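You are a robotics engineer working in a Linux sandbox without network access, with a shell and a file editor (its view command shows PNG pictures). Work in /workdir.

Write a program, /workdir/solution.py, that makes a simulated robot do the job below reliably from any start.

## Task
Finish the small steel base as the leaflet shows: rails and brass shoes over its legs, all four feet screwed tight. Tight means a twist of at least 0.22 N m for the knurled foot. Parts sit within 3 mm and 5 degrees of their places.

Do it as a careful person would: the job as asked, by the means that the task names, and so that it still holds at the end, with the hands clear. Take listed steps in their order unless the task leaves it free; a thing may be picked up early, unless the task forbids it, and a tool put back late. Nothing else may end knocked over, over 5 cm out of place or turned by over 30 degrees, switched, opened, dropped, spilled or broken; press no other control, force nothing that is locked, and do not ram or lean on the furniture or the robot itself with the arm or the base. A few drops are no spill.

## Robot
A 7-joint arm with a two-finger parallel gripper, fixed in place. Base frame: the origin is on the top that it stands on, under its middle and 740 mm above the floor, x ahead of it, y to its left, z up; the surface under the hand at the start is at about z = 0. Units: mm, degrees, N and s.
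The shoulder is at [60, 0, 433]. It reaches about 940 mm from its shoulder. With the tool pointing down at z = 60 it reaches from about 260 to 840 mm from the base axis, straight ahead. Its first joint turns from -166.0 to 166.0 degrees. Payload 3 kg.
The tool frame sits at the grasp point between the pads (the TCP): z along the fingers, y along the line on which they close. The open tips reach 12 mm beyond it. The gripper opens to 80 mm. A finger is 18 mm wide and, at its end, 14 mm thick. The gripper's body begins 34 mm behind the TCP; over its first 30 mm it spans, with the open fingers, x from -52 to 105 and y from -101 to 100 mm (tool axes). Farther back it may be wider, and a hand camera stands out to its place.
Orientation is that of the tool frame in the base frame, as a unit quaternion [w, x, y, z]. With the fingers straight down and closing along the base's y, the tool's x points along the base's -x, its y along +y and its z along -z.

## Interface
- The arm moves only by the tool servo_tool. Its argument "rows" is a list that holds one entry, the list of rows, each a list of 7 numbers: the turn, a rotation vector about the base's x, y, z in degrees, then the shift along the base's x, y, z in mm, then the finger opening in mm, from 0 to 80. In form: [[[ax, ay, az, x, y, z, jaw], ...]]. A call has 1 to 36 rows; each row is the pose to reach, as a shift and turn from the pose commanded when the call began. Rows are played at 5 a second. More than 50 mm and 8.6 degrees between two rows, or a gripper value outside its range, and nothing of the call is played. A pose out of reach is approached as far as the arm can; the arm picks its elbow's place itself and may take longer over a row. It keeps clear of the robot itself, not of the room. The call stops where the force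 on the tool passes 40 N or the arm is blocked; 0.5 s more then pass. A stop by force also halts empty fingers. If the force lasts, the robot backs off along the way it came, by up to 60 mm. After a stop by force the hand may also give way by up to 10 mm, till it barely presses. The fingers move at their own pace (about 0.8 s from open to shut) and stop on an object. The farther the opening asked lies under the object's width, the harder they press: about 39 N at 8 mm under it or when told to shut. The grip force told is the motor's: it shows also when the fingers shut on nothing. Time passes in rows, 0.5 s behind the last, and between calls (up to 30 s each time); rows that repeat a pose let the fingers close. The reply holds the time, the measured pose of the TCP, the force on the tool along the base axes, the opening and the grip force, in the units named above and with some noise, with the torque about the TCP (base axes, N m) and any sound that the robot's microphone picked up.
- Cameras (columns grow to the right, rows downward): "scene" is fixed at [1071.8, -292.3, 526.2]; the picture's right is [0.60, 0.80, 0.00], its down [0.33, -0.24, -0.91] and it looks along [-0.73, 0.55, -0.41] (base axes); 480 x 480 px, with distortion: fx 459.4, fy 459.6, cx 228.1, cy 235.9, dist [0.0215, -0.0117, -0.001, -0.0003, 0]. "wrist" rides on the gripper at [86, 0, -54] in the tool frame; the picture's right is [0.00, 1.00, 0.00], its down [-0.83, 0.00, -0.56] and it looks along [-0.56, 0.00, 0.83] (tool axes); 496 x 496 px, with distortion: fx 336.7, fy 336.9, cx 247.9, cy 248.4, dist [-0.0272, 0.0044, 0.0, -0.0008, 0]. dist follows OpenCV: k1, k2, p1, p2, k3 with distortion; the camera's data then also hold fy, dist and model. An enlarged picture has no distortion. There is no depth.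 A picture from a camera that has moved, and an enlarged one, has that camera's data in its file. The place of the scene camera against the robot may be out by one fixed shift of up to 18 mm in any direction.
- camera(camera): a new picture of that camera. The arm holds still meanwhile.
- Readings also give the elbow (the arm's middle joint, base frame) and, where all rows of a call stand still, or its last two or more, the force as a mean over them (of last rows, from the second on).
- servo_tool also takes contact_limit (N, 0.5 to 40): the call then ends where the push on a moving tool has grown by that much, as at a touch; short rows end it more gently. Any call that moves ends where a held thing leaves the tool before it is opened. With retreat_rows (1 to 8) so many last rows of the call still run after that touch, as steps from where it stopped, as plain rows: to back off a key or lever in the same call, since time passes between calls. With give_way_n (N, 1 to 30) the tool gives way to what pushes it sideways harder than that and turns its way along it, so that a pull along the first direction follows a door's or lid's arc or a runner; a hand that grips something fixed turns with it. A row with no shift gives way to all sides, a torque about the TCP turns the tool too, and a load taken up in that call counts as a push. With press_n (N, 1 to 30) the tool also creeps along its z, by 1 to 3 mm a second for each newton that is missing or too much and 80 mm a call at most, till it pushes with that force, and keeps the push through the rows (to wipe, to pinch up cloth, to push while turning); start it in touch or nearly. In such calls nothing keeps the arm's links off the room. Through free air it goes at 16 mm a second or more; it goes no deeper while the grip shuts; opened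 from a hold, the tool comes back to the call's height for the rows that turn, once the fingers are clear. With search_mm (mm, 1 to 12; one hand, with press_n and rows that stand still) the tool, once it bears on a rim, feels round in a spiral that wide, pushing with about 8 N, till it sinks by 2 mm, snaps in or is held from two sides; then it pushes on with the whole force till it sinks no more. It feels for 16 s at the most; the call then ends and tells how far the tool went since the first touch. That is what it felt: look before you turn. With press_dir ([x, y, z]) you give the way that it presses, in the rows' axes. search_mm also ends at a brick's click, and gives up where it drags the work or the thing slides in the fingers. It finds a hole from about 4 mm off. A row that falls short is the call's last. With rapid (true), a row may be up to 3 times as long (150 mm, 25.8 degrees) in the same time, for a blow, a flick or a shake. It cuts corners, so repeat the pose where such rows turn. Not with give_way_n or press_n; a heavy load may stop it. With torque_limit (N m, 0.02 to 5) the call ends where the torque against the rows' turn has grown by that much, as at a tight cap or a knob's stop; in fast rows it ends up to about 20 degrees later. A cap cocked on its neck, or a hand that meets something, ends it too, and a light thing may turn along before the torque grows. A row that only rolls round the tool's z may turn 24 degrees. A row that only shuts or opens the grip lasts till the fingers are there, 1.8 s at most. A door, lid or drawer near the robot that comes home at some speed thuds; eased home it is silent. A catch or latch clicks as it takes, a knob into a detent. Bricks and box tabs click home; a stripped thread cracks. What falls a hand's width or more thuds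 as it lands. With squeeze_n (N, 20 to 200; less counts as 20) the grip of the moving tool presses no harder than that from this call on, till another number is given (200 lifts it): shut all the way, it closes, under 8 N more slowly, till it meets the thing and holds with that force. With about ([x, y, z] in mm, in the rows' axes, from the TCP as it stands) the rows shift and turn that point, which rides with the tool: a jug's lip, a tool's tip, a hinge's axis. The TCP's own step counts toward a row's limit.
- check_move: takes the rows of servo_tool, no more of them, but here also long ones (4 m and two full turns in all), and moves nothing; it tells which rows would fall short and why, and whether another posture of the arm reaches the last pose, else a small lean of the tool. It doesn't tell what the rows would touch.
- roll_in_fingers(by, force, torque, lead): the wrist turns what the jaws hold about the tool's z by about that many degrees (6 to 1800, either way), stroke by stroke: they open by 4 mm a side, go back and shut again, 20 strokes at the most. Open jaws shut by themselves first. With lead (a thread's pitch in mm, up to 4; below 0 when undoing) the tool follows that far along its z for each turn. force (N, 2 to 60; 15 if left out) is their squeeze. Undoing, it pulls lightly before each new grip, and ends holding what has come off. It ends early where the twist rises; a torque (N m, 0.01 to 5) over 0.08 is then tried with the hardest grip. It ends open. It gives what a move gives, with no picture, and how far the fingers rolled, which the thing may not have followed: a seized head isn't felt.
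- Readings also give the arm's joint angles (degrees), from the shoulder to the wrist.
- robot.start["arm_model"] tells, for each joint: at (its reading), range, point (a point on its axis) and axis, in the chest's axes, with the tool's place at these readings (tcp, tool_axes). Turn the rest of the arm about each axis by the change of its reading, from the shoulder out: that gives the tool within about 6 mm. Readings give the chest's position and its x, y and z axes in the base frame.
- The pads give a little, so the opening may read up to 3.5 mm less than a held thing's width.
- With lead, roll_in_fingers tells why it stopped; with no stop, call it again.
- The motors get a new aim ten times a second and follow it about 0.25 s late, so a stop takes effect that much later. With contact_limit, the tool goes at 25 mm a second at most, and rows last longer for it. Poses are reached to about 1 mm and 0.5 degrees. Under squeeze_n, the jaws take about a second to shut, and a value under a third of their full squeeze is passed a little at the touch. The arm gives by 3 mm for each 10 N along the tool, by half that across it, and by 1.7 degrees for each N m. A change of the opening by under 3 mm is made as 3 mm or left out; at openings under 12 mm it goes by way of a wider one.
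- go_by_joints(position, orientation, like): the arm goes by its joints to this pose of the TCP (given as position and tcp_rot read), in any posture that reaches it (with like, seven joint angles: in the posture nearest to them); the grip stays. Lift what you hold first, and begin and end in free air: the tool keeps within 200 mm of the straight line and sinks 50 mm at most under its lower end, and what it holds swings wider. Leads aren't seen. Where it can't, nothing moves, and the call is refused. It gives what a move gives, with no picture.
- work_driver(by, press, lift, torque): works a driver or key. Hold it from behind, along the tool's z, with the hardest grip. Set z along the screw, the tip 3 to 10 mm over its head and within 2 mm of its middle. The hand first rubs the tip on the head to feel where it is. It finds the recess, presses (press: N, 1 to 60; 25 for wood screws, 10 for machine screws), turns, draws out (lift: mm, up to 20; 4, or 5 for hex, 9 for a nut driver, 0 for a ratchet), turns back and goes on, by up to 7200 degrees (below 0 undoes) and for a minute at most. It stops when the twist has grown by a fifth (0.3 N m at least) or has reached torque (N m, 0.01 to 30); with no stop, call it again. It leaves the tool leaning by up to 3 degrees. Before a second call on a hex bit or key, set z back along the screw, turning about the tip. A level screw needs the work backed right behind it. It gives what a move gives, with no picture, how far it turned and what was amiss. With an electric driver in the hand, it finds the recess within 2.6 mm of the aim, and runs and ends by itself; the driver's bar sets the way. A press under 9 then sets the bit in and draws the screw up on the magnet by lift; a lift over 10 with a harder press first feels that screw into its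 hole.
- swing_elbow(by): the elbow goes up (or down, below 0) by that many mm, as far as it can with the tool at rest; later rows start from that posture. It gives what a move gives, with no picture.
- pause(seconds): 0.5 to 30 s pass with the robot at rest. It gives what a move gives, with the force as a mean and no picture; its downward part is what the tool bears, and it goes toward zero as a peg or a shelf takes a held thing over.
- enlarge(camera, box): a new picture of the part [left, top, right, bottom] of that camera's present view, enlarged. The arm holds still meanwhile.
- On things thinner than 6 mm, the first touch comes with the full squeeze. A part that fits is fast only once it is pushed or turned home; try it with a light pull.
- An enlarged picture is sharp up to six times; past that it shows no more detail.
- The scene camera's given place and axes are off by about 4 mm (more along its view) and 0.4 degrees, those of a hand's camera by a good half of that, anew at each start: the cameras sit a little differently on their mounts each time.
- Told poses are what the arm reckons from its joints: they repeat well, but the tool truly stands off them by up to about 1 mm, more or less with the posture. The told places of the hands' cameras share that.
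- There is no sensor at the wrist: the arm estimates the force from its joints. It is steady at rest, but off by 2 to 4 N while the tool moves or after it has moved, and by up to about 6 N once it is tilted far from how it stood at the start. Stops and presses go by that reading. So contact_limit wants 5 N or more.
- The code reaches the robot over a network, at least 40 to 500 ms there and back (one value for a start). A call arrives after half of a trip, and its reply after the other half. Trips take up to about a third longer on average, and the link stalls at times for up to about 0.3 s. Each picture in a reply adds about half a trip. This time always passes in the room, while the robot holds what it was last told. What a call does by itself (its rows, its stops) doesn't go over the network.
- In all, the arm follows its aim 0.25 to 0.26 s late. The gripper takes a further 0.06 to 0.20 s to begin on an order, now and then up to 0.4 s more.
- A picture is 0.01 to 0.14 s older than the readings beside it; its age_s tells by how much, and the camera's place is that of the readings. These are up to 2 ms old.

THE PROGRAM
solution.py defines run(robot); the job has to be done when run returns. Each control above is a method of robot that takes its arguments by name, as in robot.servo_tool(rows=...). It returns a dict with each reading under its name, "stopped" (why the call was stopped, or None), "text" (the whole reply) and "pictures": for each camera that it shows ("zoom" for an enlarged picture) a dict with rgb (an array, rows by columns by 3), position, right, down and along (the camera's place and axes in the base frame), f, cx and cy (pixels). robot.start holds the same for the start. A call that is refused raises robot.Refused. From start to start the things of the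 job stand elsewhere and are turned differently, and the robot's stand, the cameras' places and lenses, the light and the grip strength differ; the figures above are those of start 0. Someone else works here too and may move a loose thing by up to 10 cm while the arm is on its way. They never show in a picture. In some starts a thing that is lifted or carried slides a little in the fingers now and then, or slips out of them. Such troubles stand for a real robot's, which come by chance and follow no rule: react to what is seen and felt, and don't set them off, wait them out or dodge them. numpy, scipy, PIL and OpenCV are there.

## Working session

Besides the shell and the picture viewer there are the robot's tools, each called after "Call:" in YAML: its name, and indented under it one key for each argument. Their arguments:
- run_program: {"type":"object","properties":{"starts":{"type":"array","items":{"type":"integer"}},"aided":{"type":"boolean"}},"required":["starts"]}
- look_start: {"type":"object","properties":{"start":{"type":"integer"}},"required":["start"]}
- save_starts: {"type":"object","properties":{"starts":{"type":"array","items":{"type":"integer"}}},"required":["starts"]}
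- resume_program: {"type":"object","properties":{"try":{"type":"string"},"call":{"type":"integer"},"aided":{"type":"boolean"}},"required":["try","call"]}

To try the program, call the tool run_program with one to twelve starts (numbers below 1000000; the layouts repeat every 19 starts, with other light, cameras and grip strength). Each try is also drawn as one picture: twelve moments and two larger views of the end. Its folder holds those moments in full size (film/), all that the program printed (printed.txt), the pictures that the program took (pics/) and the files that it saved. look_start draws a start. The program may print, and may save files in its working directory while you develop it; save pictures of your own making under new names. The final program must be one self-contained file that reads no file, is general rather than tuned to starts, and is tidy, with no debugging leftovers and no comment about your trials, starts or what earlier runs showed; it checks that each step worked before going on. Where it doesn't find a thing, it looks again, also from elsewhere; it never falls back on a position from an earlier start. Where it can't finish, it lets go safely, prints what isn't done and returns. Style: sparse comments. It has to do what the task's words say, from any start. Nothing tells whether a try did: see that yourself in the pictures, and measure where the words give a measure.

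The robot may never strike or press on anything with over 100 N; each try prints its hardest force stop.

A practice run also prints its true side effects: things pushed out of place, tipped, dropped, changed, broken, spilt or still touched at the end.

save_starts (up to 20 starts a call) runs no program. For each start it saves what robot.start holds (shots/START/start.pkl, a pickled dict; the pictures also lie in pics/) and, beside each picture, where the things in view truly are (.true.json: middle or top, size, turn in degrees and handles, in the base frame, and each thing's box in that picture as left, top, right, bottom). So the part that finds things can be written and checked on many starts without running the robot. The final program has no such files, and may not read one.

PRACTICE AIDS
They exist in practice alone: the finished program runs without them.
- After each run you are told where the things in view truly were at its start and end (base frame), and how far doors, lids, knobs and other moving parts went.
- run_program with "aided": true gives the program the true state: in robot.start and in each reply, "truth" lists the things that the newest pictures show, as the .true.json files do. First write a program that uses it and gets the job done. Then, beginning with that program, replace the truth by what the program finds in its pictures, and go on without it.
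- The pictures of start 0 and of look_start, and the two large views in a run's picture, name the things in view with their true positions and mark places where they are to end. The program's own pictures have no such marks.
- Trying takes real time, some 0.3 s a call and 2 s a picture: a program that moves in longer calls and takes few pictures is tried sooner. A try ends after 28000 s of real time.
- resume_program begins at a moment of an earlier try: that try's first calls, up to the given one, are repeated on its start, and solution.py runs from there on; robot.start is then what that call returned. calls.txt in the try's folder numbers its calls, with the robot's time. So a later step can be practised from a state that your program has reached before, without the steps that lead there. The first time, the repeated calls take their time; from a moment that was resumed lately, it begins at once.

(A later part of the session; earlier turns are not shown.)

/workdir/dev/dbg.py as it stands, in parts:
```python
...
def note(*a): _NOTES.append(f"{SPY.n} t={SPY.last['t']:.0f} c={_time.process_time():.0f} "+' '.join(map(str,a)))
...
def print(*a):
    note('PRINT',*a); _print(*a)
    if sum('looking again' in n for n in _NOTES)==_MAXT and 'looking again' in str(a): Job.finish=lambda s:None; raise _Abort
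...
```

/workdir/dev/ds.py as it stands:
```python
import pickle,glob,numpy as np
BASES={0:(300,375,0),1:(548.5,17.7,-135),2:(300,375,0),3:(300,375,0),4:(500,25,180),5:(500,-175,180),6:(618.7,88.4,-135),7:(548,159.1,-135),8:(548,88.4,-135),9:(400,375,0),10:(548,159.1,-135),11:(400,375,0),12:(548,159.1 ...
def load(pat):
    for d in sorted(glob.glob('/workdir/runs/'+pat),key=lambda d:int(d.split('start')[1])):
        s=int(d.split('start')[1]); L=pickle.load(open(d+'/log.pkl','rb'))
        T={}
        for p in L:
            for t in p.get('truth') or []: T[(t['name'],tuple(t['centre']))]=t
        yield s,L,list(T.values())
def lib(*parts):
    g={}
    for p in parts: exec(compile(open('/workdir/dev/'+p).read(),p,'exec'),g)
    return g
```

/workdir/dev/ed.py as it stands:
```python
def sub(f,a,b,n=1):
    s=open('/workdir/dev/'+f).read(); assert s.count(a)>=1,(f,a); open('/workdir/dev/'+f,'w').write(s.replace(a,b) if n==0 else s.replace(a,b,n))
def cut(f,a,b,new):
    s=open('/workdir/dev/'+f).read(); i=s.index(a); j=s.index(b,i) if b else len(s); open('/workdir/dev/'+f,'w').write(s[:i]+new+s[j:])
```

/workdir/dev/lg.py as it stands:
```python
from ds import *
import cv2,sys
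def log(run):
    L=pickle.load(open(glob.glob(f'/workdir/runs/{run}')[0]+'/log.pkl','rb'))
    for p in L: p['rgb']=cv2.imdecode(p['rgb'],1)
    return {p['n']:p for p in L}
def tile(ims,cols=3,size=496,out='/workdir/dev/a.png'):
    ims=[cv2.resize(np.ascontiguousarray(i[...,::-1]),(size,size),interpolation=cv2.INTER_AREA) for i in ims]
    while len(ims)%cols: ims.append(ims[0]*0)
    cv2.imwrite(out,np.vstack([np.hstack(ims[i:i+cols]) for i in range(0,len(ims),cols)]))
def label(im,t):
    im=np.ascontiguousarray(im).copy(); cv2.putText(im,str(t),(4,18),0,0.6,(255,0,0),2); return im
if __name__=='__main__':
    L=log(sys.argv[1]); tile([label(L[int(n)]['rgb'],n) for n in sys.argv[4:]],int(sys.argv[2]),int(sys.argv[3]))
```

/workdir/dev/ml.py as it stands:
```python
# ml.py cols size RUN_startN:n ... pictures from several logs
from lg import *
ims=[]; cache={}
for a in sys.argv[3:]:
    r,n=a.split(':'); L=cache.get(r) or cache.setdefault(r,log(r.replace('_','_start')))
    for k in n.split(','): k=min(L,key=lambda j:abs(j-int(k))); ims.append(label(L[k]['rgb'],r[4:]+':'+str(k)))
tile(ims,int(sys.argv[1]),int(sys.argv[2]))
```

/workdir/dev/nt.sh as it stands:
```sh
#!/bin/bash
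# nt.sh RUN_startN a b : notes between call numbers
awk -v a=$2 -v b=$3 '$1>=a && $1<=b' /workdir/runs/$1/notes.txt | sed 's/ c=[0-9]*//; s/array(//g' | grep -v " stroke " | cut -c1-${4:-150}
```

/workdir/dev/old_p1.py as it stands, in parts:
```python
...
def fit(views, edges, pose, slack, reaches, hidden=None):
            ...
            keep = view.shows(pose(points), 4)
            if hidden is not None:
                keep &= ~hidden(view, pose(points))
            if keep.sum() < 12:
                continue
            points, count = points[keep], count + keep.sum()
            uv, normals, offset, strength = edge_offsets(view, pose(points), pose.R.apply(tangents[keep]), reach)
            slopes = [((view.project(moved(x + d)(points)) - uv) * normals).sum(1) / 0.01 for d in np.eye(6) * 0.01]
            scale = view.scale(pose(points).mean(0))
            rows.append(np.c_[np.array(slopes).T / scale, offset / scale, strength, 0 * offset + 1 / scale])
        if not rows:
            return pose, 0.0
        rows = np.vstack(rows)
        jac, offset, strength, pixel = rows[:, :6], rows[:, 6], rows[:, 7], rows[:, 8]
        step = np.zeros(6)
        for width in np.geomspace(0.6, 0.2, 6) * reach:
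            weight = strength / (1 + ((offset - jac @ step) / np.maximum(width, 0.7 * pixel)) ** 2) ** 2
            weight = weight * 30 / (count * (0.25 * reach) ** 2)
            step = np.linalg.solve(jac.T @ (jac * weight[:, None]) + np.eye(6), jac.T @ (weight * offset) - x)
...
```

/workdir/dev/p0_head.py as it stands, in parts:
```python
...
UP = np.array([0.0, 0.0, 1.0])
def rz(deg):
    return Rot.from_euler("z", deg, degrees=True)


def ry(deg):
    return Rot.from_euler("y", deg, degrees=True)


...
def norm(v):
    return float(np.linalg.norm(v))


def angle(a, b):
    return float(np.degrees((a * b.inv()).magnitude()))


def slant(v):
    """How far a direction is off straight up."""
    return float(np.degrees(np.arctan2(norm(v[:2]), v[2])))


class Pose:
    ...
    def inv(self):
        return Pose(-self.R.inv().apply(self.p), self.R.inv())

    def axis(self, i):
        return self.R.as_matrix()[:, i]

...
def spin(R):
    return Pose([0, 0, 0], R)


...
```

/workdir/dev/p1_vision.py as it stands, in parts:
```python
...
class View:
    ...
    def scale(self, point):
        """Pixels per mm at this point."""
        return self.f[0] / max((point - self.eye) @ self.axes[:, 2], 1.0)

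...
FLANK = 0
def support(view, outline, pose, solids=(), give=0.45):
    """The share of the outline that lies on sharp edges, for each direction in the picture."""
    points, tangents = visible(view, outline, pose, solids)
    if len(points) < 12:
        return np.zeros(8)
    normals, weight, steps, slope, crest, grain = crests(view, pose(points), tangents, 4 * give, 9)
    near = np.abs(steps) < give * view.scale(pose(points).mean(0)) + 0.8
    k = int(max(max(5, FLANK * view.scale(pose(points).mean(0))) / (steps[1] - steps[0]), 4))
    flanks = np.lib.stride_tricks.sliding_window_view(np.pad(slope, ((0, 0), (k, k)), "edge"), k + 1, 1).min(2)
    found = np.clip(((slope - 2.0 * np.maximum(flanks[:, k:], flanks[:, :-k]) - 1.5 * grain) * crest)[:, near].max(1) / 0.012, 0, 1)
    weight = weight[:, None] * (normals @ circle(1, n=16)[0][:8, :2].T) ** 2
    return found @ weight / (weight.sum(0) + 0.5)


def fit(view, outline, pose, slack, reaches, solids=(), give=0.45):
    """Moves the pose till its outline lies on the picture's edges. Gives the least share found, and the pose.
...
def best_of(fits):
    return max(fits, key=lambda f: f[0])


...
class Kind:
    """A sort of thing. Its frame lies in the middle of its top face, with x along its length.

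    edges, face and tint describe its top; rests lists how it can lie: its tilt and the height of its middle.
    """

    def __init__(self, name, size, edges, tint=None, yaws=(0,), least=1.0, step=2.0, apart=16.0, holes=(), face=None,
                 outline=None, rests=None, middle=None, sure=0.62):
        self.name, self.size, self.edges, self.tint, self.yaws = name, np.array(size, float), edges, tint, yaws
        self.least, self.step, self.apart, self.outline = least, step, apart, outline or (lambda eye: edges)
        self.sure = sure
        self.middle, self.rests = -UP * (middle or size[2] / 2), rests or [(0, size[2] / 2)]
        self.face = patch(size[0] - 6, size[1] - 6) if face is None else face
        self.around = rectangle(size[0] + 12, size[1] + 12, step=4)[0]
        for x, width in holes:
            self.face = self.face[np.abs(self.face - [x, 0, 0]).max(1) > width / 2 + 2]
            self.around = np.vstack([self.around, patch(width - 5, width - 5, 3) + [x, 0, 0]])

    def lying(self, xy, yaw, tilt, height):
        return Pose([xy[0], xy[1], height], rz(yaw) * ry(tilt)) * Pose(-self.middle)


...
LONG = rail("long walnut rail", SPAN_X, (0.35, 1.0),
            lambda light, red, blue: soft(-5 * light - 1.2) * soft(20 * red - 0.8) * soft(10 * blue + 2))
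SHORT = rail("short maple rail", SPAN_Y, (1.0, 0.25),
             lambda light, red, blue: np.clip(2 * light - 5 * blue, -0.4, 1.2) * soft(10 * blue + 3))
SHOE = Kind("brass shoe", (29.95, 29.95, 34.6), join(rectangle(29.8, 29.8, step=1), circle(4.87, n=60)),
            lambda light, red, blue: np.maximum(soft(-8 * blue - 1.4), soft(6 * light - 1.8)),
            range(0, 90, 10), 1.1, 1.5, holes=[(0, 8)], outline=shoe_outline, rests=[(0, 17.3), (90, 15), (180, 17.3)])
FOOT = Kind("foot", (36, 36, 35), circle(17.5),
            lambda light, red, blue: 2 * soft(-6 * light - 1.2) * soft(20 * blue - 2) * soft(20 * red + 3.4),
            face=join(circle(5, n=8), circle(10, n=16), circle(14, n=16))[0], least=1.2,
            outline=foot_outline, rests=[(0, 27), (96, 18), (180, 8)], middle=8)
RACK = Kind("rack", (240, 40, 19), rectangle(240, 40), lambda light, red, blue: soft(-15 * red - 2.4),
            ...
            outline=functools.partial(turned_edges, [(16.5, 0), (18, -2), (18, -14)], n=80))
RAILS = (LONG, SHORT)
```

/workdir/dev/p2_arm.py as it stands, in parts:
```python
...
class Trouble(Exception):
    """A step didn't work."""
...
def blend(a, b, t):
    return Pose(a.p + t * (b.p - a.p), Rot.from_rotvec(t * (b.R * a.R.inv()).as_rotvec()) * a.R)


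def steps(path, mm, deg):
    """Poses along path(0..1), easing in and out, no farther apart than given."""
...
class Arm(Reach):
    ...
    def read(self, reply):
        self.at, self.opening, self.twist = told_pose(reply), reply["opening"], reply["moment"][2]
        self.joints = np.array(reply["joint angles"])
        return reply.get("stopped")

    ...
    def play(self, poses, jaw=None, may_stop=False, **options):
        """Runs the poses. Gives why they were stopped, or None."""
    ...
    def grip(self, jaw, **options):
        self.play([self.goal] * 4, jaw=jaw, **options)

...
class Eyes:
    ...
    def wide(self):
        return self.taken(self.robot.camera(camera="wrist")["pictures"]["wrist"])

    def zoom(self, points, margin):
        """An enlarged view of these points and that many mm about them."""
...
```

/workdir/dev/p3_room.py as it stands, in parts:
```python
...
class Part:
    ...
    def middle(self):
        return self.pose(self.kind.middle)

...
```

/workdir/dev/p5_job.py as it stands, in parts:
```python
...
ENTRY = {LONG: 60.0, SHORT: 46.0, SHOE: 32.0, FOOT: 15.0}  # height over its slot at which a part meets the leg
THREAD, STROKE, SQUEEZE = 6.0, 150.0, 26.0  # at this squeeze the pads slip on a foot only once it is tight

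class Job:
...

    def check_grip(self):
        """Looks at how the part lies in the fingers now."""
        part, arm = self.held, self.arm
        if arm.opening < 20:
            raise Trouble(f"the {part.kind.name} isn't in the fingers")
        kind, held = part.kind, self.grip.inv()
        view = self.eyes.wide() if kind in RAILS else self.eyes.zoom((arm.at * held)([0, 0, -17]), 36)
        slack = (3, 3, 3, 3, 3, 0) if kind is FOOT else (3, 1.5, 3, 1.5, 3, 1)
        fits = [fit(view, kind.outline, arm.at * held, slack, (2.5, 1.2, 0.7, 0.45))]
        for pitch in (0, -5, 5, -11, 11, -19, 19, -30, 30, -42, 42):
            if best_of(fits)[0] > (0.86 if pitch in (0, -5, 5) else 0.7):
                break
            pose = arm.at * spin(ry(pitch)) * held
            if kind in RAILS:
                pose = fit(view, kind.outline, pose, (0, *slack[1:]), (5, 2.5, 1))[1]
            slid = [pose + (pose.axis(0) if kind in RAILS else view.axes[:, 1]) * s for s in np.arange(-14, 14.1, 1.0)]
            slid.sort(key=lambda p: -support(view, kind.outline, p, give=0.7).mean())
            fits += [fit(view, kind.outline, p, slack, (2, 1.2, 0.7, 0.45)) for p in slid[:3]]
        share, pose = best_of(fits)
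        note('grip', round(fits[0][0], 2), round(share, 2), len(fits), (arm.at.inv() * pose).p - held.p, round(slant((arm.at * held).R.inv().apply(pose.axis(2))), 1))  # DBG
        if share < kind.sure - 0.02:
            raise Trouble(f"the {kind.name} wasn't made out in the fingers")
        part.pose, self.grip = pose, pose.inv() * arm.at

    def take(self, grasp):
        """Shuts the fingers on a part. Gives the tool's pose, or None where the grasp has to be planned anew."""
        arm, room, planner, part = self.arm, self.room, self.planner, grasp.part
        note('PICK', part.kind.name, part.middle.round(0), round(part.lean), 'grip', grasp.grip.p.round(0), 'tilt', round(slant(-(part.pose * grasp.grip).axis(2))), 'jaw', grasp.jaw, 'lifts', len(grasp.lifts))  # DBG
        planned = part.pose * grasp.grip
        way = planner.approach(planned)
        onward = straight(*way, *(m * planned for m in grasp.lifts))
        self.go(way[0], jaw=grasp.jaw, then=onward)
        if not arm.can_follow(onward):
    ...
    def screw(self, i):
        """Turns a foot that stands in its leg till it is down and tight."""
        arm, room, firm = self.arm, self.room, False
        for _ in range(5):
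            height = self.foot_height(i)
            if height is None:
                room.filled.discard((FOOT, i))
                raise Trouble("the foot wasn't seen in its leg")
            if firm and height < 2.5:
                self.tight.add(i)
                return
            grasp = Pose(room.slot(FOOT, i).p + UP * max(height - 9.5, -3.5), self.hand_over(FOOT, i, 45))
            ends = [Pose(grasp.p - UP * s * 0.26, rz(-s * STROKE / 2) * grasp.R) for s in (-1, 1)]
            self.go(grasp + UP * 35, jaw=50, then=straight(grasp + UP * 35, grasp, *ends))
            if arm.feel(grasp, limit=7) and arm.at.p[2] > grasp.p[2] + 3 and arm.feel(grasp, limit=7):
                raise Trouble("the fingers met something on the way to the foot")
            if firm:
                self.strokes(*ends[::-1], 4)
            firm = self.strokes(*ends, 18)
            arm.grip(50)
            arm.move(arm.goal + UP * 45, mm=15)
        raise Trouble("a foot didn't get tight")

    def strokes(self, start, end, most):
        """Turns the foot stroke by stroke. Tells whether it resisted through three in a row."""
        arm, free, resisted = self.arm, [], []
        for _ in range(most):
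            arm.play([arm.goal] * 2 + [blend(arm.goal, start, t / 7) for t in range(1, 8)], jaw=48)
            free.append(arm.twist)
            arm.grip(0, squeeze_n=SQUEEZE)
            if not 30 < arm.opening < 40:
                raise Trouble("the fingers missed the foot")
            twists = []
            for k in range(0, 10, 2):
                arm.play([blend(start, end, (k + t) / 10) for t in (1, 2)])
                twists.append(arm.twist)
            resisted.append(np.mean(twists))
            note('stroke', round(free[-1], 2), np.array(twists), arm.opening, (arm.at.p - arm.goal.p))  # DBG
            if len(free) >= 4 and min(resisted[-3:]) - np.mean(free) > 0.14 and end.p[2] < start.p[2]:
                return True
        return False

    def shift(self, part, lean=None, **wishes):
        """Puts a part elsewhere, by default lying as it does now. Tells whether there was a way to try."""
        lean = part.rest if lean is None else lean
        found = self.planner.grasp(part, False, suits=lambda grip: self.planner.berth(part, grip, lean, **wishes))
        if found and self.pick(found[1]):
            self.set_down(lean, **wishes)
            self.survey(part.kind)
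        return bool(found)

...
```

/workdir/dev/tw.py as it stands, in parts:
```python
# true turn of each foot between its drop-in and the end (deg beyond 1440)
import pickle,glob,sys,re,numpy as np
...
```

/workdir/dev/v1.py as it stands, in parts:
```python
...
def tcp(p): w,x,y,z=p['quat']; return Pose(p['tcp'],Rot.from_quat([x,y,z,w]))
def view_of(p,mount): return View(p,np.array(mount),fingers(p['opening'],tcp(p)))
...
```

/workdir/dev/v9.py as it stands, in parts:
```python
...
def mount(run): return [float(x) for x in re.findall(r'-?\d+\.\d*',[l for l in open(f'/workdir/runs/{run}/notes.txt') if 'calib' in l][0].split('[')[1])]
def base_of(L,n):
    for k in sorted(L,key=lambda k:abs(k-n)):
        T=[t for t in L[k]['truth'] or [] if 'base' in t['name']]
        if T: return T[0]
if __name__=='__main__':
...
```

```bash
cd /workdir/dev; cat st.py; python3 st.py 021 | cut -c1-200 | head -40
```

```text
import glob,re,sys,numpy as np
for d in sorted(glob.glob(f'/workdir/runs/{sys.argv[1]}*'),key=lambda d:int(d.split('start')[1])):
    spy=open(d+'/spy.txt').read().split('\n'); cur=[]; out=[]
    for l in open(d+'/notes.txt'):
        if ' stroke ' in l:
            v=[float(x) for x in re.findall(r'-?\d+\.\d*',l.split('stroke')[1])]; cur.append(v); n=int(l.split()[0])
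        elif cur:
            c=np.array(cur); b=c[:,0].mean(); m=c[:,1:6].mean(1)-b
            ff=re.search(r'finger_force: ([\d.]+)',spy[n-1]); j=re.search(r'joint angles: \[([^\]]*)',spy[n-1])[1].split(',')
            out.append(f"n{len(c)} F{ff and ff[1]} J6={float(j[5]):.0f} free {m[:-4].mean() if len(m)>4 else 0:.2f} last {np.round(m[-4:],2)} off {np.hypot(c[:,7],c[:,8]).max():.1f}"); cur=[]
    print(d[-7:],*out,sep='\n   ')
start38
   n13 F26.1 J6=19 free 0.02 last [0.01 0.36 0.39 0.38] off 2.0
   n12 F26.0 J6=6 free 0.00 last [0.07 0.04 0.34 0.31] off 2.5
   n4 F25.9 J6=8 free 0.00 last [0.33 0.34 0.39 0.39] off 1.5
   n12 F25.9 J6=32 free 0.05 last [0.04 0.14 0.38 0.44] off 3.0
   n13 F25.1 J6=24 free 0.03 last [0.02 0.36 0.31 0.29] off 1.8
start39
start41
   n12 F23.6 J6=18 free -0.01 last [-0.07  0.15  0.41  0.39] off 1.2
   n13 F23.8 J6=30 free -0.02 last [0.01 0.37 0.46 0.38] off 1.0
   n13 F23.7 J6=18 free -0.03 last [0.09 0.31 0.45 0.43] off 1.0
   n12 F24.2 J6=5 free 0.05 last [0.03 0.16 0.4  0.46] off 1.8
start42
   n13 F19.9 J6=8 free 0.02 last [0.13 0.26 0.29 0.31] off 1.8
   n13 F20.6 J6=32 free 0.01 last [0.05 0.27 0.29 0.31] off 1.1
   n13 F19.4 J6=30 free 0.04 last [0.09 0.31 0.39 0.34] off 1.8
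   n13 F20.3 J6=6 free 0.01 last [0.01 0.27 0.31 0.29] off 0.9
start44
   n13 F25.9 J6=35 free -0.03 last [0.   0.35 0.38 0.33] off 0.9
   n13 F24.4 J6=46 free 0.04 last [0.13 0.41 0.44 0.48] off 1.0
   n13 F26.0 J6=16 free -0.03 last [0.06 0.26 0.39 0.36] off 1.6
   n13 F24.4 J6=24 free 0.02 last [0.12 0.44 0.31 0.45] off 1.4
start45
   n13 F23.7 J6=9 free 0.01 last [0.09 0.27 0.45 0.5 ] off 1.6
   n13 F24.3 J6=32 free -0.01 last [0.08 0.32 0.42 0.38] off 1.7
start46
start47
   n13 F21.8 J6=22 free 0.01 last [-0.01  0.32  0.27  0.37] off 0.6
   n13 F22.0 J6=10 free 0.02 last [0.06 0.35 0.45 0.44] off 0.7
   n13 F21.8 J6=37 free 0.00 last [0.09 0.37 0.35 0.38] off 1.0
start51
   n13 F20.1 J6=6 free 0.01 last [0.07 0.38 0.29 0.25] off 1.8
   n13 F19.9 J6=33 free 0.01 last [0.07 0.2  0.23 0.24] off 1.6
   n13 F21.3 J6=28 free 0.03 last [0.08 0.24 0.23 0.26] off 1.5
start52
   n12 F24.1 J6=10 free -0.00 last [-0.03  0.16  0.33  0.38] off 1.2
   n13 F24.2 J6=32 free -0.00 last [0.01 0.25 0.38 0.35] off 1.2
   n13 F24.0 J6=39 free 0.04 last [0.11 0.25 0.37 0.27] off 0.8
   n15 F22.4 J6=19 free -0.01 last [0.09 0.34 0.27 0.32] off 3.9
start54
```

```bash
cd /workdir/dev; for s in 38 41 42 44 45 47 51 52 56; do echo -n "$s full: "; grep "'squeeze_n': 200" ../runs/021_start$s/spy.txt | grep -o "finger_force: [0-9.]*" | awk '{printf "%s ", $2}' | cut -c1-60; echo -n "    26: "; grep "'squeeze_n': 26" ../runs/021_start$s/spy.txt | grep -o "finger_force: [0-9.]*" | awk '{printf "%s ", $2}' | cut -c1-60; done; python3 tw.py 021 | cut -c1-200; grep -n "FLANK" p1_vision.py; grep -c "" p5_job.py
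```

```text
38 full: 26.1 26.2 26.2 25.7 26.0 20.2 26.0 25.2 26.1 25.8 25.8 26.0 
    26: 26.4 26.2 26.1 26.4 25.8 25.7 25.8 25.8 26.1 25.7 26.2 25.7 
41 full: 30.1 23.5 29.7 30.0 30.2 29.9 29.2 29.5 30.0 30.2 30.0 29.7 
    26: 23.5 23.4 23.6 23.6 23.6 23.4 23.6 23.8 23.0 23.4 23.3 23.5 
42 full: 20.2 19.7 20.0 20.2 19.6 19.5 19.8 19.8 20.2 19.7 19.4 20.3 
    26: 20.3 19.7 20.1 19.9 20.1 20.2 19.3 20.6 19.4 20.2 19.5 19.8 
44 full: 32.9 32.9 33.4 32.9 32.7 33.1 33.4 33.4 33.4 32.7 33.1 32.9 
    26: 24.6 24.0 26.0 24.3 23.5 23.9 23.5 25.0 26.1 23.9 24.1 25.6 
45 full: 41.1 40.5 41.1 41.2 40.8 41.0 41.3 41.0 41.0 40.7 41.0 41.1 
    26: 24.1 24.2 24.0 24.4 24.0 23.5 23.7 23.4 23.5 23.9 23.9 24.2 
47 full: 22.4 22.2 22.5 21.7 21.9 22.3 21.7 21.5 22.4 22.0 21.7 21.8 
    26: 22.2 22.4 22.3 22.3 21.9 22.4 21.8 22.0 22.2 21.5 21.9 22.3 
51 full: 36.9 37.5 37.1 37.1 37.1 36.8 36.9 37.6 37.3 37.1 36.5 36.8 
    26: 23.4 22.0 22.2 22.2 22.1 21.8 21.9 22.3 22.9 22.2 21.8 24.7 
52 full: 24.8 24.2 24.1 24.5 23.7 23.5 23.4 23.2 24.0 24.1 24.0 24.1 
    26: 23.6 23.8 24.3 24.1 23.4 24.1 24.0 23.1 24.1 24.3 24.5 23.4 
56 full: 25.7 26.2 25.9 26.0 26.1 26.3 25.6 25.7 26.2 26.4 25.9 25.9 
    26: 26.0 26.6 25.5 26.3 25.6 25.8 25.8 26.5 26.0 26.1 26.1 26.3 
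start38 grip 26.8 138(z151) 137(z151) 123(z151) 130(z151)
start39 grip 0.2
start41 grip 30.8 123(z151) 138(z151) 151(z151) 134(z151)
start42 grip 20.8 115(z151) 119(z151) 112(z151) 143(z151)
start44 grip 33.5 132(z151) 137(z151) 134(z151) 137(z151)
start45 grip 41.7 138(z151) 138(z151)
start46 grip 42.7
start47 grip 22.8 135(z151) 124(z151) 124(z151)
start51 grip 37.7 121(z151) 114(z151) 118(z151)
start52 grip 24.9 117(z151) 127(z151) 127(z151)
start54 grip 26.5
start56 grip 26.8 133(z151) 167(z151) 133(z151) 145(z151)
193:FLANK = 0
203:    k = int(max(max(5, FLANK * view.scale(pose(points).mean(0))) / (steps[1] - steps[0]), 4))
469
```

```bash
cd /workdir/dev; mkdir -p bak21; cp p*.py bak21/; cat > /tmp/e1.py <<'EOF'
import sys; sys.path.insert(0,'/workdir/dev')
from ed import *
sub('p1_vision.py','FLANK = 0\n\n\n','')
sub('p1_vision.py','k = int(max(max(5, FLANK * view.scale(pose(points).mean(0))) / (steps[1] - steps[0]), 4))','k = int(max(max(5, 1.5 * scale) / (steps[1] - steps[0]), 4))')
sub('p1_vision.py','''    near = np.abs(steps) < give * view.scale(pose(points).mean(0)) + 0.8
''','''    scale = view.scale(pose(points).mean(0))
    near = np.abs(steps) < give * scale + 0.8
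''')
# strokes
cut('p5_job.py','    def strokes(self','    def shift(self','''    def strokes(self, start, end, most):
        """Turns the foot stroke by stroke, in short ones once it resists. Tells whether it kept on resisting."""
        arm, free, twists = self.arm, [], []
        for _ in range(most):
            turns = int(angle(arm.goal.R, start.R) / 22) + 1
            arm.play([arm.goal] * 2 + [blend(arm.goal, start, (t + 1) / turns) for t in range(turns)], jaw=48)
            free.append(arm.twist)
            arm.grip(0, squeeze_n=SQUEEZE)
            if not 30 < arm.opening < 40:
                raise Trouble("the fingers missed the foot")
            for k in range(0, 10, 2):
                arm.play([blend(start, end, (k + t) / 10) for t in (1, 2)])
                twists.append(arm.twist)
                if k and len(free) > 2 and np.mean(twists[-3:]) - np.mean(free) > 0.17:
                    break
            note('stroke', round(free[-1], 2), np.array(twists[-1 - k // 2:]), arm.opening, (arm.at.p - arm.goal.p))  # DBG
            if len(twists) >= 18 and np.mean(twists[-18:]) - np.mean(free) > 0.17:
                return True
        return False

''')
sub('p5_job.py','firm = self.strokes(*ends, 18)','firm = self.strokes(*ends, 26)')
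sub('p5_job.py','6.0, 150.0, 26.0','6.0, 150.0, 28.0')
EOF
python3 /tmp/e1.py; sed -n '/def screw/,/def strokes/p' p5_job.py
```

```text
    def screw(self, i):
        """Turns a foot that stands in its leg till it is down and tight."""
        arm, room, firm = self.arm, self.room, False
        for _ in range(5):
            height = self.foot_height(i)
            if height is None:
                room.filled.discard((FOOT, i))
                raise Trouble("the foot wasn't seen in its leg")
            if firm and height < 2.5:
                self.tight.add(i)
                return
            grasp = Pose(room.slot(FOOT, i).p + UP * max(height - 9.5, -3.5), self.hand_over(FOOT, i, 45))
            ends = [Pose(grasp.p - UP * s * 0.26, rz(-s * STROKE / 2) * grasp.R) for s in (-1, 1)]
            self.go(grasp + UP * 35, jaw=50, then=straight(grasp + UP * 35, grasp, *ends))
            if arm.feel(grasp, limit=7) and arm.at.p[2] > grasp.p[2] + 3 and arm.feel(grasp, limit=7):
                raise Trouble("the fingers met something on the way to the foot")
            if firm:
                self.strokes(*ends[::-1], 4)
            firm = self.strokes(*ends, 26)
            arm.grip(50)
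            arm.move(arm.goal + UP * 45, mm=15)
        raise Trouble("a foot didn't get tight")

    def strokes(self, start, end, most):
```

```bash
cd /workdir/dev; python3 - <<'EOF'
import glob,re,numpy as np
for d in sorted(glob.glob('/workdir/runs/021_*')):
    cur=[];out=[]
    for l in open(d+'/notes.txt'):
        if ' stroke ' in l: cur.append([float(x) for x in re.findall(r'-?\d+\.\d*',l.split('stroke')[1])][:6])
        elif cur:
            c=np.array(cur); 
            if len(c)>6: out.append(f"{c[:,0].mean():.2f}±{c[:,0].std():.2f}/{c[:-4,1:].mean():.2f}±{c[:-4,1:].std():.2f}")
            cur=[]
    print(d[-2:],*out)
EOF
```

```text
38 -0.17±0.06/-0.15±0.08 -0.10±0.05/-0.10±0.08 -0.15±0.04/-0.09±0.08 -0.12±0.06/-0.08±0.07
39
41 0.10±0.07/0.08±0.09 0.08±0.11/0.06±0.10 0.11±0.11/0.08±0.08 0.06±0.10/0.10±0.09
42 0.02±0.04/0.04±0.05 0.02±0.05/0.03±0.06 0.03±0.05/0.07±0.04 0.07±0.04/0.07±0.05
44 -0.01±0.07/-0.04±0.10 -0.11±0.08/-0.06±0.08 -0.02±0.05/-0.05±0.08 -0.11±0.06/-0.09±0.09
45 -0.01±0.07/-0.00±0.08 0.08±0.06/0.06±0.06
46
47 0.06±0.04/0.07±0.05 0.03±0.03/0.05±0.06 0.05±0.05/0.06±0.06
51 0.02±0.05/0.03±0.07 0.06±0.03/0.07±0.06 0.02±0.06/0.05±0.05
52 0.13±0.06/0.13±0.05 0.13±0.06/0.12±0.06 0.14±0.05/0.18±0.05 0.14±0.05/0.13±0.07
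54
56 0.09±0.08/0.10±0.08 0.05±0.08/0.03±0.09 -0.03±0.07/-0.00±0.07 -0.09±0.09/-0.06±0.08
```

```bash
cd /workdir/dev; cat v15.py; cat v1.py | head -30; python3 - <<'EOF'
from lg import *
L=log('021_start51')
for n in (439,445,448,600,607):
    print(n,[(t['name'],t['centre'],t['yaw'],t['tilt']) for t in L[n]['truth'] if 'foot' in t['name']],L[n]['tcp'])
print(L[439]['truth'][0])
EOF
```

```text
from v9 import *
cases=pickle.load(open('/tmp/held_rails.pkl','rb'))
for r,n,k,p,M,t,s0,s1 in cases:
    K=LONG if k=='long' else SHORT; view=view_of(p,M); P=tcp(p)
    if K is LONG and n%3: continue
    pose=Pose(np.array(t['centre'])+UP*7,rz(t['yaw'])); 
    if pose.axis(0)@P.axis(0)<0: pose=pose*spin(rz(180))
    pose=fit(view,K.outline,pose,(0,1.5,3,1.5,3,1),(2.5,1.2,.7))[1]; out=[]
    for F in (0,1.5):
        g['FLANK']=F; R=[]
        for dx in np.arange(-12,12.1,1.5):
            sh,q=fit(view,K.outline,pose*Pose([dx,0,0]),(3,1.5,3,1.5,3,1),(2,1.2,.7,.45)); R.append((sh,(pose.inv()*q).p[0]))
        near=max([x for x in R if abs(x[1])<1.8] or [(0,0)]); far=max([x for x in R if abs(x[1])>=1.8])
        out.append(f"{near[0]:.2f}@{near[1]:.1f} / {far[0]:.2f}@{far[1]:.1f}")
    print(r,n,k,'hole',round(P.inv()(pose([K.size[0]/2-28,0,0]))[0]),s1,' | '.join(out))
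from lg import *
g=lib('p0_head.py','p1_vision.py','p2_arm.py','p3_room.py','p4_plan.py','p5_job.py'); g['note']=lambda *a:None; globals().update(g)
np.set_printoptions(suppress=True,linewidth=200,precision=2)
def tcp(p): w,x,y,z=p['quat']; return Pose(p['tcp'],Rot.from_quat([x,y,z,w]))
def view_of(p,mount): return View(p,np.array(mount),fingers(p['opening'],tcp(p)))
def draw(view,kind,pose,im=None,col=(0,255,0),up=1):
    if im is None: im=cv2.resize(view.rgb.astype(np.uint8),None,fx=up,fy=up,interpolation=cv2.INTER_CUBIC)
    pts=pose(kind.outline(pose.inv()(view.eye))[0])
    for u,v in (view.project(pts)+.5)*up-.5:
        if 0<=u<im.shape[1]-1 and 0<=v<im.shape[0]-1: cv2.circle(im,(int(round(u)),int(round(v))),1,col,-1)
    return im
def crop(im,c,h):
    u,v=np.clip(c,h,im.shape[0]-h).astype(int); return im[v-h:v+h,u-h:u+h]
if __name__=='__main__':
    L=log('015_start4'); M=[-0.07,-0.21,0.05,0.62,-1.33,-4.63]; ims=[]
    for n,xy,yaw in ((54,(508,173),-153),(55,(567,165),-125),(66,(567,165),-125)):
        view=view_of(L[n],M); kind=SHOE; mid=np.array([*xy,17.3]); plan=Plan(view,mid,55,1.0)
        for tilt,height in kind.rests:
            yaws=range(0,360,15) if 0<tilt<180 else range(0,90,10)
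            sc,start=max((plan.align(kind,kind.lying(mid,y,tilt,height),16) for y in yaws),key=lambda a:a[0])
            upward=np.abs(start.R.inv().apply(UP))
            found,share=fit([view],kind.outline,start,(*(3-2*upward),*(4*upward)),(2.5,1.2,.7))
            ims.append(label(crop(draw(view,kind,found,up=4),view.project(mid)*4,280),f'{n} {tilt} {sc:.2f} {share:.2f}'))
    tile(ims,3,400)
439 [('knurled foot', [374.0, -93.0, 146.0], -120.0, 0), ('knurled foot', [349.0, 143.0, 107.0], -11.0, 0), ('knurled foot', [302.0, -61.0, 18.0], 180.0, 96)] [349.4, 143.0, 118.6]
445 [('knurled foot', [374.0, -93.0, 146.0], -120.0, 0), ('knurled foot', [623.0, -253.0, 183.0], -71.0, 0), ('knurled foot', [302.0, -61.0, 18.0], 180.0, 96)] [623.4, -253.4, 194.0]
448 [('knurled foot', [374.0, -93.0, 146.0], -119.0, 0), ('knurled foot', [623.0, -254.0, 151.0], -71.0, 0), ('knurled foot', [302.0, -61.0, 18.0], 180.0, 96)] [623.4, -253.6, 162.2]
600 [('knurled foot', [374.0, -93.0, 146.0], -119.0, 0), ('knurled foot', [623.0, -254.0, 146.0], 175.0, 0), ('knurled foot', [302.0, -61.0, 18.0], 180.0, 96), ('knurled foot', [244.0, 115.0, 108.0], -4.0, 0)] [243.7, 115.0, 120.2]
607 [('knurled foot', [374.0, -93.0, 146.0], -119.0, 0), ('knurled foot', [623.0, -254.0, 146.0], 175.0, 0), ('knurled foot', [302.0, -61.0, 18.0], 180.0, 96), ('knurled foot', [626.0, -94.0, 182.0], 176.0, 1)] [627.0, -93.3, 194.1]
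{'name': 'long walnut rail', 'centre': [499.0, -94.0, 87.0], 'size': [306.0, 44.0, 14.0], 'yaw': 0.0, 'tilt': 0, 'foot_top_z': [80.0, 94.0]}
```

```bash
cd /workdir/dev; cat > /tmp/e2.py <<'EOF'
import sys; sys.path.insert(0,'/workdir/dev')
from ed import *
sub('p1_vision.py','''                 outline=None, rests=None, middle=None, sure=0.62):''','''                 outline=None, rests=None, middle=None, sure=0.62, rough=0.0):''')
sub('p1_vision.py','''        self.sure = sure
''','''        self.sure, self.rough = sure, rough
''')
sub('p1_vision.py','''edges, face and tint describe its top; rests lists how it can lie: its tilt and the height of its middle.
''','''edges, face and tint describe its top; rests lists how it can lie: its tilt and the height of its middle.
    sure is the share of its outline that has to be seen, rough how far its edges may stray from that.
''')
sub('p1_vision.py','''(180, 8)], middle=8)''','''(180, 8)], middle=8, sure=0.52, rough=0.4)''')
sub('p1_vision.py','''RAILS = (LONG, SHORT)
''','''RAILS = (LONG, SHORT)


def fit_held(view, kind, before, hand):
    """Fits a part in the fingers, which may have slid or pitched there. Gives the share found, and the pose."""
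    slack, give = (3, 3, 3, 3, 3, 0) if kind is FOOT else (3, 1.5, 3, 1.5, 3, 1), 0.45 + kind.rough

    def slide(pose):
        return pose(before.inv()(hand.p)) - hand.p

    def refit(start, reach):
        share, pose = fit(view, kind.outline, start, slack, (reach, 1.2, 0.7, 0.45), give=give)
        return share - min(0.03 * norm(slide(pose)), 0.25), share, pose

    fits = [refit(before, 2.5)]
    for pitch in (0, -5, 5, -11, 11, -19, 19, -30, 30, -42, 42):
        if best_of(fits)[1] > (0.8 if pitch in (0, -5, 5) else 0.68):
            break
        pose = hand * spin(ry(pitch)) * hand.inv() * before
        if kind in RAILS:
            pose = fit(view, kind.outline, pose, (0, *slack[1:]), (5, 2.5, 1))[1]
        slid = [pose + (pose.axis(0) if kind in RAILS else view.axes[:, 1]) * s for s in np.arange(-14, 14.1, 1.0)]
        slid.sort(key=lambda p: -support(view, kind.outline, p, give=0.7).mean())
        fits += [refit(p, 2) for p in slid[:3]]
    _, share, pose = best_of(fits)
    return share, pose
''')
cut('p5_job.py','    def check_grip(self','    def take(self','''    def check_grip(self):
        """Looks at how the part lies in the fingers now. Tells whether it was made out."""
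        part, arm = self.held, self.arm
        if arm.opening < 20:
            raise Trouble(f"the {part.kind.name} isn't in the fingers")
        view = self.eyes.wide() if part.kind in RAILS else self.eyes.zoom((arm.at * self.grip.inv())([0, 0, -17]), 36)
        part.pose = arm.at * self.grip.inv()
        share, pose = fit_held(view, part.kind, part.pose, arm.at)
        note('grip', round(share, 2), (arm.at.inv() * pose * self.grip).p, round(slant(part.pose.R.inv().apply(pose.axis(2))), 1))  # DBG
        if share > part.kind.sure - 0.04:
            part.pose, self.grip = pose, pose.inv() * arm.at
        return share > part.kind.sure - 0.04

''')
EOF
python3 /tmp/e2.py; cat > v16.py <<'EOF'
# in-hand benchmark for feet and shoes
from v9 import *
import os
if not os.path.exists('/tmp/held.pkl'):
    C=[]
    for d in sorted(glob.glob('/workdir/runs/021_*')):
        r=d.split('/')[-1]; N=open(d+'/notes.txt').read().split('\n')
        if not any('calib' in l for l in N): continue
        L=log(r); M=mount(r); k=None
        for j,l in enumerate(N):
            w=l.split()
            if len(w)>4 and w[3]=='PICK': k=w[4]
            if len(w)>4 and w[3]=='grip':
                p=L[int(w[0])]; T=[t for t in p['truth'] if k in t['name']]
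                if T:
                    t=min(T,key=lambda t:norm(np.array(t['centre'])-p['tcp']))
                    C.append((r[-2:],int(w[0]),k,p,M,t,w[5],N[j+1].split()[3]))
    pickle.dump(C,open('/tmp/held.pkl','wb'))
rng=np.random.default_rng(0)
want=sys.argv[1]; R=[]
for r,n,k,p,M,t,s0,nxt in pickle.load(open('/tmp/held.pkl','rb')):
    if k!=want or t['tilt']>20: continue
    K={'foot':FOOT,'brass':SHOE,'long':LONG,'short':SHORT}[k]; view=view_of(p,M); P=tcp(p)
    true=Pose(np.array(t['centre'])+UP*(K.size[2]/2-.4*(K is FOOT)),rz(t['yaw']))
    sh,q=fit_held(view,K,true+rng.normal(0,.7,3),P)
    e=P.R.inv().apply(q([0,0,-K.size[2]/2])-t['centre']); tilt=np.degrees(np.arcsin(P.axis(0)[2]))
    R.append((round(tilt),sh,*e,slant(q.axis(2)),t['tilt']))
    if sh<.72 or norm(e)>2.5: print(r,n,nxt,s0,np.array(R[-1]))
R=np.array(R)
for a,b in ((-60,-12),(-12,12),(12,36),(36,60)):
    m=(R[:,0]>=a)&(R[:,0]<b)
    if m.any(): print(a,b,m.sum(),'share',R[m,1].min().round(2),R[m,1].mean().round(2),'err',R[m,2:5].mean(0),R[m,2:5].std(0),'lean',R[m,5].mean().round(1))
EOF
python3 v16.py foot; python3 v16.py brass; python3 v16.py short
```

```text
38 783 entered 0.63 [-7.    0.58  0.31 -0.99  0.57  0.41  0.  ]
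41 444 entered 0.62 [0.   0.6  0.68 0.27 1.83 0.42 0.  ]
41 569 entered 0.61 [0.   0.63 0.16 0.28 1.9  0.16 0.  ]
42 347 entered 0.67 [ 0.    0.7  -0.93  0.98  0.92  0.33  0.  ]
42 473 entered 0.7 [-1.    0.7  -0.75  1.25  0.64  0.33  0.  ]
42 598 entered 0.67 [ 0.    0.71 -0.59  0.93  0.72  0.12  0.  ]
42 721 entered 0.68 [ 0.    0.71 -0.95  1.18  1.    0.39  0.  ]
44 677 PRINT 0.37 [-24.     0.52   0.15  -0.51   1.18   0.25   0.  ]
45 398 spot 0.87 [ 0.    0.97  2.01 -1.41  1.74  2.04  2.  ]
45 407 entered 0.7 [ 0.    0.69  1.77 -0.85  1.19  0.25  0.  ]
45 521 spot 0.92 [ 0.    0.97  1.76 -1.17  1.4   0.51  1.  ]
45 527 over 0.91 [ 0.    0.97  1.48 -1.3   1.67  0.37  0.  ]
45 530 entered 0.82 [ 0.    0.78  2.05 -1.59  1.21  0.11  0.  ]
47 405 entered 0.79 [ 0.    0.69 -0.96 -1.12 -0.92  0.23  0.  ]
51 325 entered 0.63 [ 0.    0.61 -0.1   0.4   1.3   0.11  0.  ]
51 448 PRINT 0.59 [ 0.    0.65 -0.41  0.55  1.34  0.23  0.  ]
51 484 entered 0.6 [ 0.    0.65 -0.2   0.84  1.17  0.18  0.  ]
51 642 entered 0.62 [0.   0.61 0.27 0.52 1.15 0.2  0.  ]
52 348 entered 0.71 [ 0.    0.72 -1.17 -0.43  0.15  0.15  0.  ]
52 467 entered 0.67 [ 0.    0.7  -0.1  -1.    0.12  0.2   0.  ]
52 594 PRINT 0.57 [-7.    0.6  -0.62 -0.4   0.09  0.45  0.  ]
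52 632 entered 0.69 [ 0.    0.69 -0.85 -0.76  0.06  0.4   0.  ]
56 429 over 0.97 [ 0.    0.49  2.44  1.88 -0.67  6.1   0.  ]
56 695 over 0.86 [40.    0.93 -0.46 -1.09  2.36  0.72  3.  ]
-60 -12 5 share 0.52 0.85 err [ 0.44 -0.29  0.74] [0.66 0.45 0.7 ] lean 0.8
-12 12 94 share 0.49 0.88 err [-0.1  -0.27  0.76] [0.87 0.75 0.79] lean 0.6
12 36 3 share 0.82 0.91 err [-0.62 -0.18  0.99] [0.84 0.35 0.54] lean 1.3
36 60 7 share 0.93 0.97 err [-1.03 -0.58  1.32] [0.59 0.69 0.49] lean 1.4
45 344 entered 0.98 [15.    0.38 -2.88  0.28 -1.12 10.58  0.  ]
45 365 entered 0.99 [-7.    0.99  2.11 -1.25  1.39  0.09  0.  ]
46 275 over 0.95 [33.    0.98 -0.32 -0.62  2.53  1.25  0.  ]
46 290 spot 0.91 [56.    0.95 -3.06  0.39  2.75  1.27  0.  ]
46 296 over 0.76 [53.    0.99 -1.01 -0.29  3.55  1.93  3.  ]
46 306 spot 0.77 [51.    0.99 -0.79 -0.98  3.62  0.84  4.  ]
46 312 over 0.73 [48.    0.51 -2.68 -1.02 -0.08 19.33  6.  ]
46 322 spot 0.8 [48.    0.99 -1.22 -1.05  4.1   1.85  6.  ]
46 328 over 0.74 [48.    0.94  0.47 -1.49  2.71  1.54  6.  ]
46 338 PRINT 0.76 [48.    0.95  0.35 -1.54  3.24  1.34  6.  ]
56 230 spot 0.99 [56.    0.9  -3.01 -0.51  2.89  1.14  0.  ]
56 236 over 0.99 [53.    0.99 -0.94 -1.53  3.87  3.28  3.  ]
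56 239 entered 0.99 [54.    0.97 -1.91 -0.33  2.96  0.73  2.  ]
56 263 entered 0.95 [33.    0.98 -0.35 -1.66  1.98  0.95  0.  ]
56 287 entered 0.96 [54.    0.99 -0.88  2.15  3.42  2.87  2.  ]
-60 -12 6 share 0.98 0.99 err [ 0.29 -0.63 -0.26] [0.93 0.44 0.57] lean 1.0
-12 12 97 share 0.83 0.98 err [-0.1  -0.2   0.71] [0.74 0.7  0.72] lean 0.5
12 36 19 share 0.38 0.95 err [-0.27 -0.26  1.07] [1.07 0.88 0.98] lean 1.0
36 60 13 share 0.51 0.93 err [-1.11 -0.46  2.78] [1.2  1.04 1.13] lean 2.9
45 179 spot 0.81 [ 9.    0.86  2.3  -1.04  2.56  1.67  1.  ]
45 215 PRINT 0.79 [ 9.    0.81  1.73 -1.46  1.56  2.03  3.  ]
46 205 spot 0.89 [10.    0.89 -2.22 -1.75  1.05  0.74  0.  ]
46 211 over 0.7 [ 9.    0.8  -0.48 -1.88  1.61  1.05  0.  ]
47 233 SET 0.75 [-10.     0.78  -1.93  -0.02  -3.25   1.94   0.  ]
51 217 over 0.68 [ 0.    0.67 -0.68  0.88  0.33  0.41  0.  ]
56 195 over 0.89 [10.    0.86 -1.92 -0.81 -1.69  0.87  0.  ]
-12 12 55 share 0.67 0.86 err [-0.4  -0.53  0.66] [0.89 0.84 1.03] lean 0.9
12 36 1 share 0.98 0.98 err [0.53 0.61 0.83] [0. 0. 0.] lean 0.4
36 60 1 share 0.98 0.98 err [0.39 0.2  0.76] [0. 0. 0.] lean 0.8
```

```bash
cd /workdir/dev; ./nt.sh 021_start54 205 285 200 | grep -vE "spot|route" | cut -c1-170 | head -30; python3 ml.py 2 600 021_54:262,284; python3 - <<'EOF'
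from lg import *
L=log('021_start54'); n=max(k for k in L if L[k]['tag']=='wide')
for t in L[n]['truth']: print(t['name'],t['centre'],t['yaw'],t['tilt'])
EOF
```

```text
205 t=394 height short maple rail 1 0.88 0.62 [-0.46  0.78 -0.15]
205 t=394 PICK brass shoe [ 449. -229.   17.] 0 grip [ 0.  0. -8.] tilt 0 jaw 44 lifts 2
210 t=402 locate brass shoe 0.99 [-0.2  1.3 -1.2]
212 t=411 shut 30.1
214 t=414 grip 0.98 0.98 1 [-0.12  0.87 -1.45] 0.4
215 t=416 STOPPED stopped in row 10: the held thing left the tool; the commanded pose is now the measured one
215 t=416 SOUND [('heard', 'thud')]
215 t=416 PRINT the arm was stopped: stopped in row 10: the held thing left the tool; looking again
223 t=429 fit_rails 0.84 [ 300.06 -406.89  140.  ] 134.8
226 t=433 identify brass shoe [0.84 0.42 0.43 0.14 0.57] [ 460. -347.   17.] 0
227 t=433 identify brass shoe [0.85 0.51 0.51 0.4  0.6 ] [ 446. -305.   17.] 0
228 t=433 identify foot [0.99 0.38 0.4  0.3  0.48] [331. -11.  26.] 2
229 t=433 identify foot [0.22 0.69 0.36 0.29 0.28] [ 317. -104.   18.] 95
229 t=433 PICK brass shoe [ 530. -330.   17.] 0 grip [ 0.  0. -8.] tilt 0 jaw 44 lifts 2
234 t=448 locate brass shoe 0.97 [-0.4  0.7 -0.7]
236 t=457 shut 30.1
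238 t=460 grip 0.97 0.97 1 [-0.74  0.93 -0.96] 0.3
242 t=468 SLOT 1 0 [[-0.4,  0.9,  0.2])]
244 t=470 grip 0.97 0.97 1 [-0.52  0.02  0.28] 0.6
245 t=473 over [-0.04  0.29 37.25] -0.09
246 t=477 sink 0.4 [ 0.24 -0.41]
247 t=477 grip 0.95 0.95 1 [ 0.35 -0.05 -0.2 ] 0.1
247 t=477 entered 1.0 0.1
250 t=482 height brass shoe 1 0.91 1.0 [ 0.13  0.29 -1.1 ]
250 t=482 PICK brass shoe [ 460. -347.   17.] 0 grip [ 0.  0. -8.] tilt 15 jaw 51 lifts 2
255 t=496 locate brass shoe 0.9 [-0.8  1.2 -0.8]
255 t=496 locate brass shoe 0.84 [-0.4  1.2 -0.3]
255 t=496 locate brass shoe 0.67 [-0.7  0.4 -0.8]
255 t=496 no room
255 t=496 PRINT no way was found to take the brass shoe; looking again
long walnut rail [242.0, -463.0, 87.0] 135.0 0
long walnut rail [356.0, -349.0, 87.0] -45.0 0
short maple rail [388.0, -495.0, 101.0] -135.0 0
short maple rail [212.0, -317.0, 101.0] -135.0 0
brass leg shoe [460.0, -346.0, 17.0] -97.0 0
brass leg shoe [331.0, -551.0, 125.0] -135.0 0
brass leg shoe [446.0, -304.0, 17.0] -97.0 0
brass leg shoe [410.0, -294.0, 17.0] -25.0 0
knurled foot [242.0, 7.0, 18.0] -100.0 0
knurled foot [310.0, -110.0, 18.0] 143.0 96
knurled foot [352.0, -95.0, 18.0] 133.0 0
knurled foot [330.0, -10.0, 18.0] -146.0 0
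```

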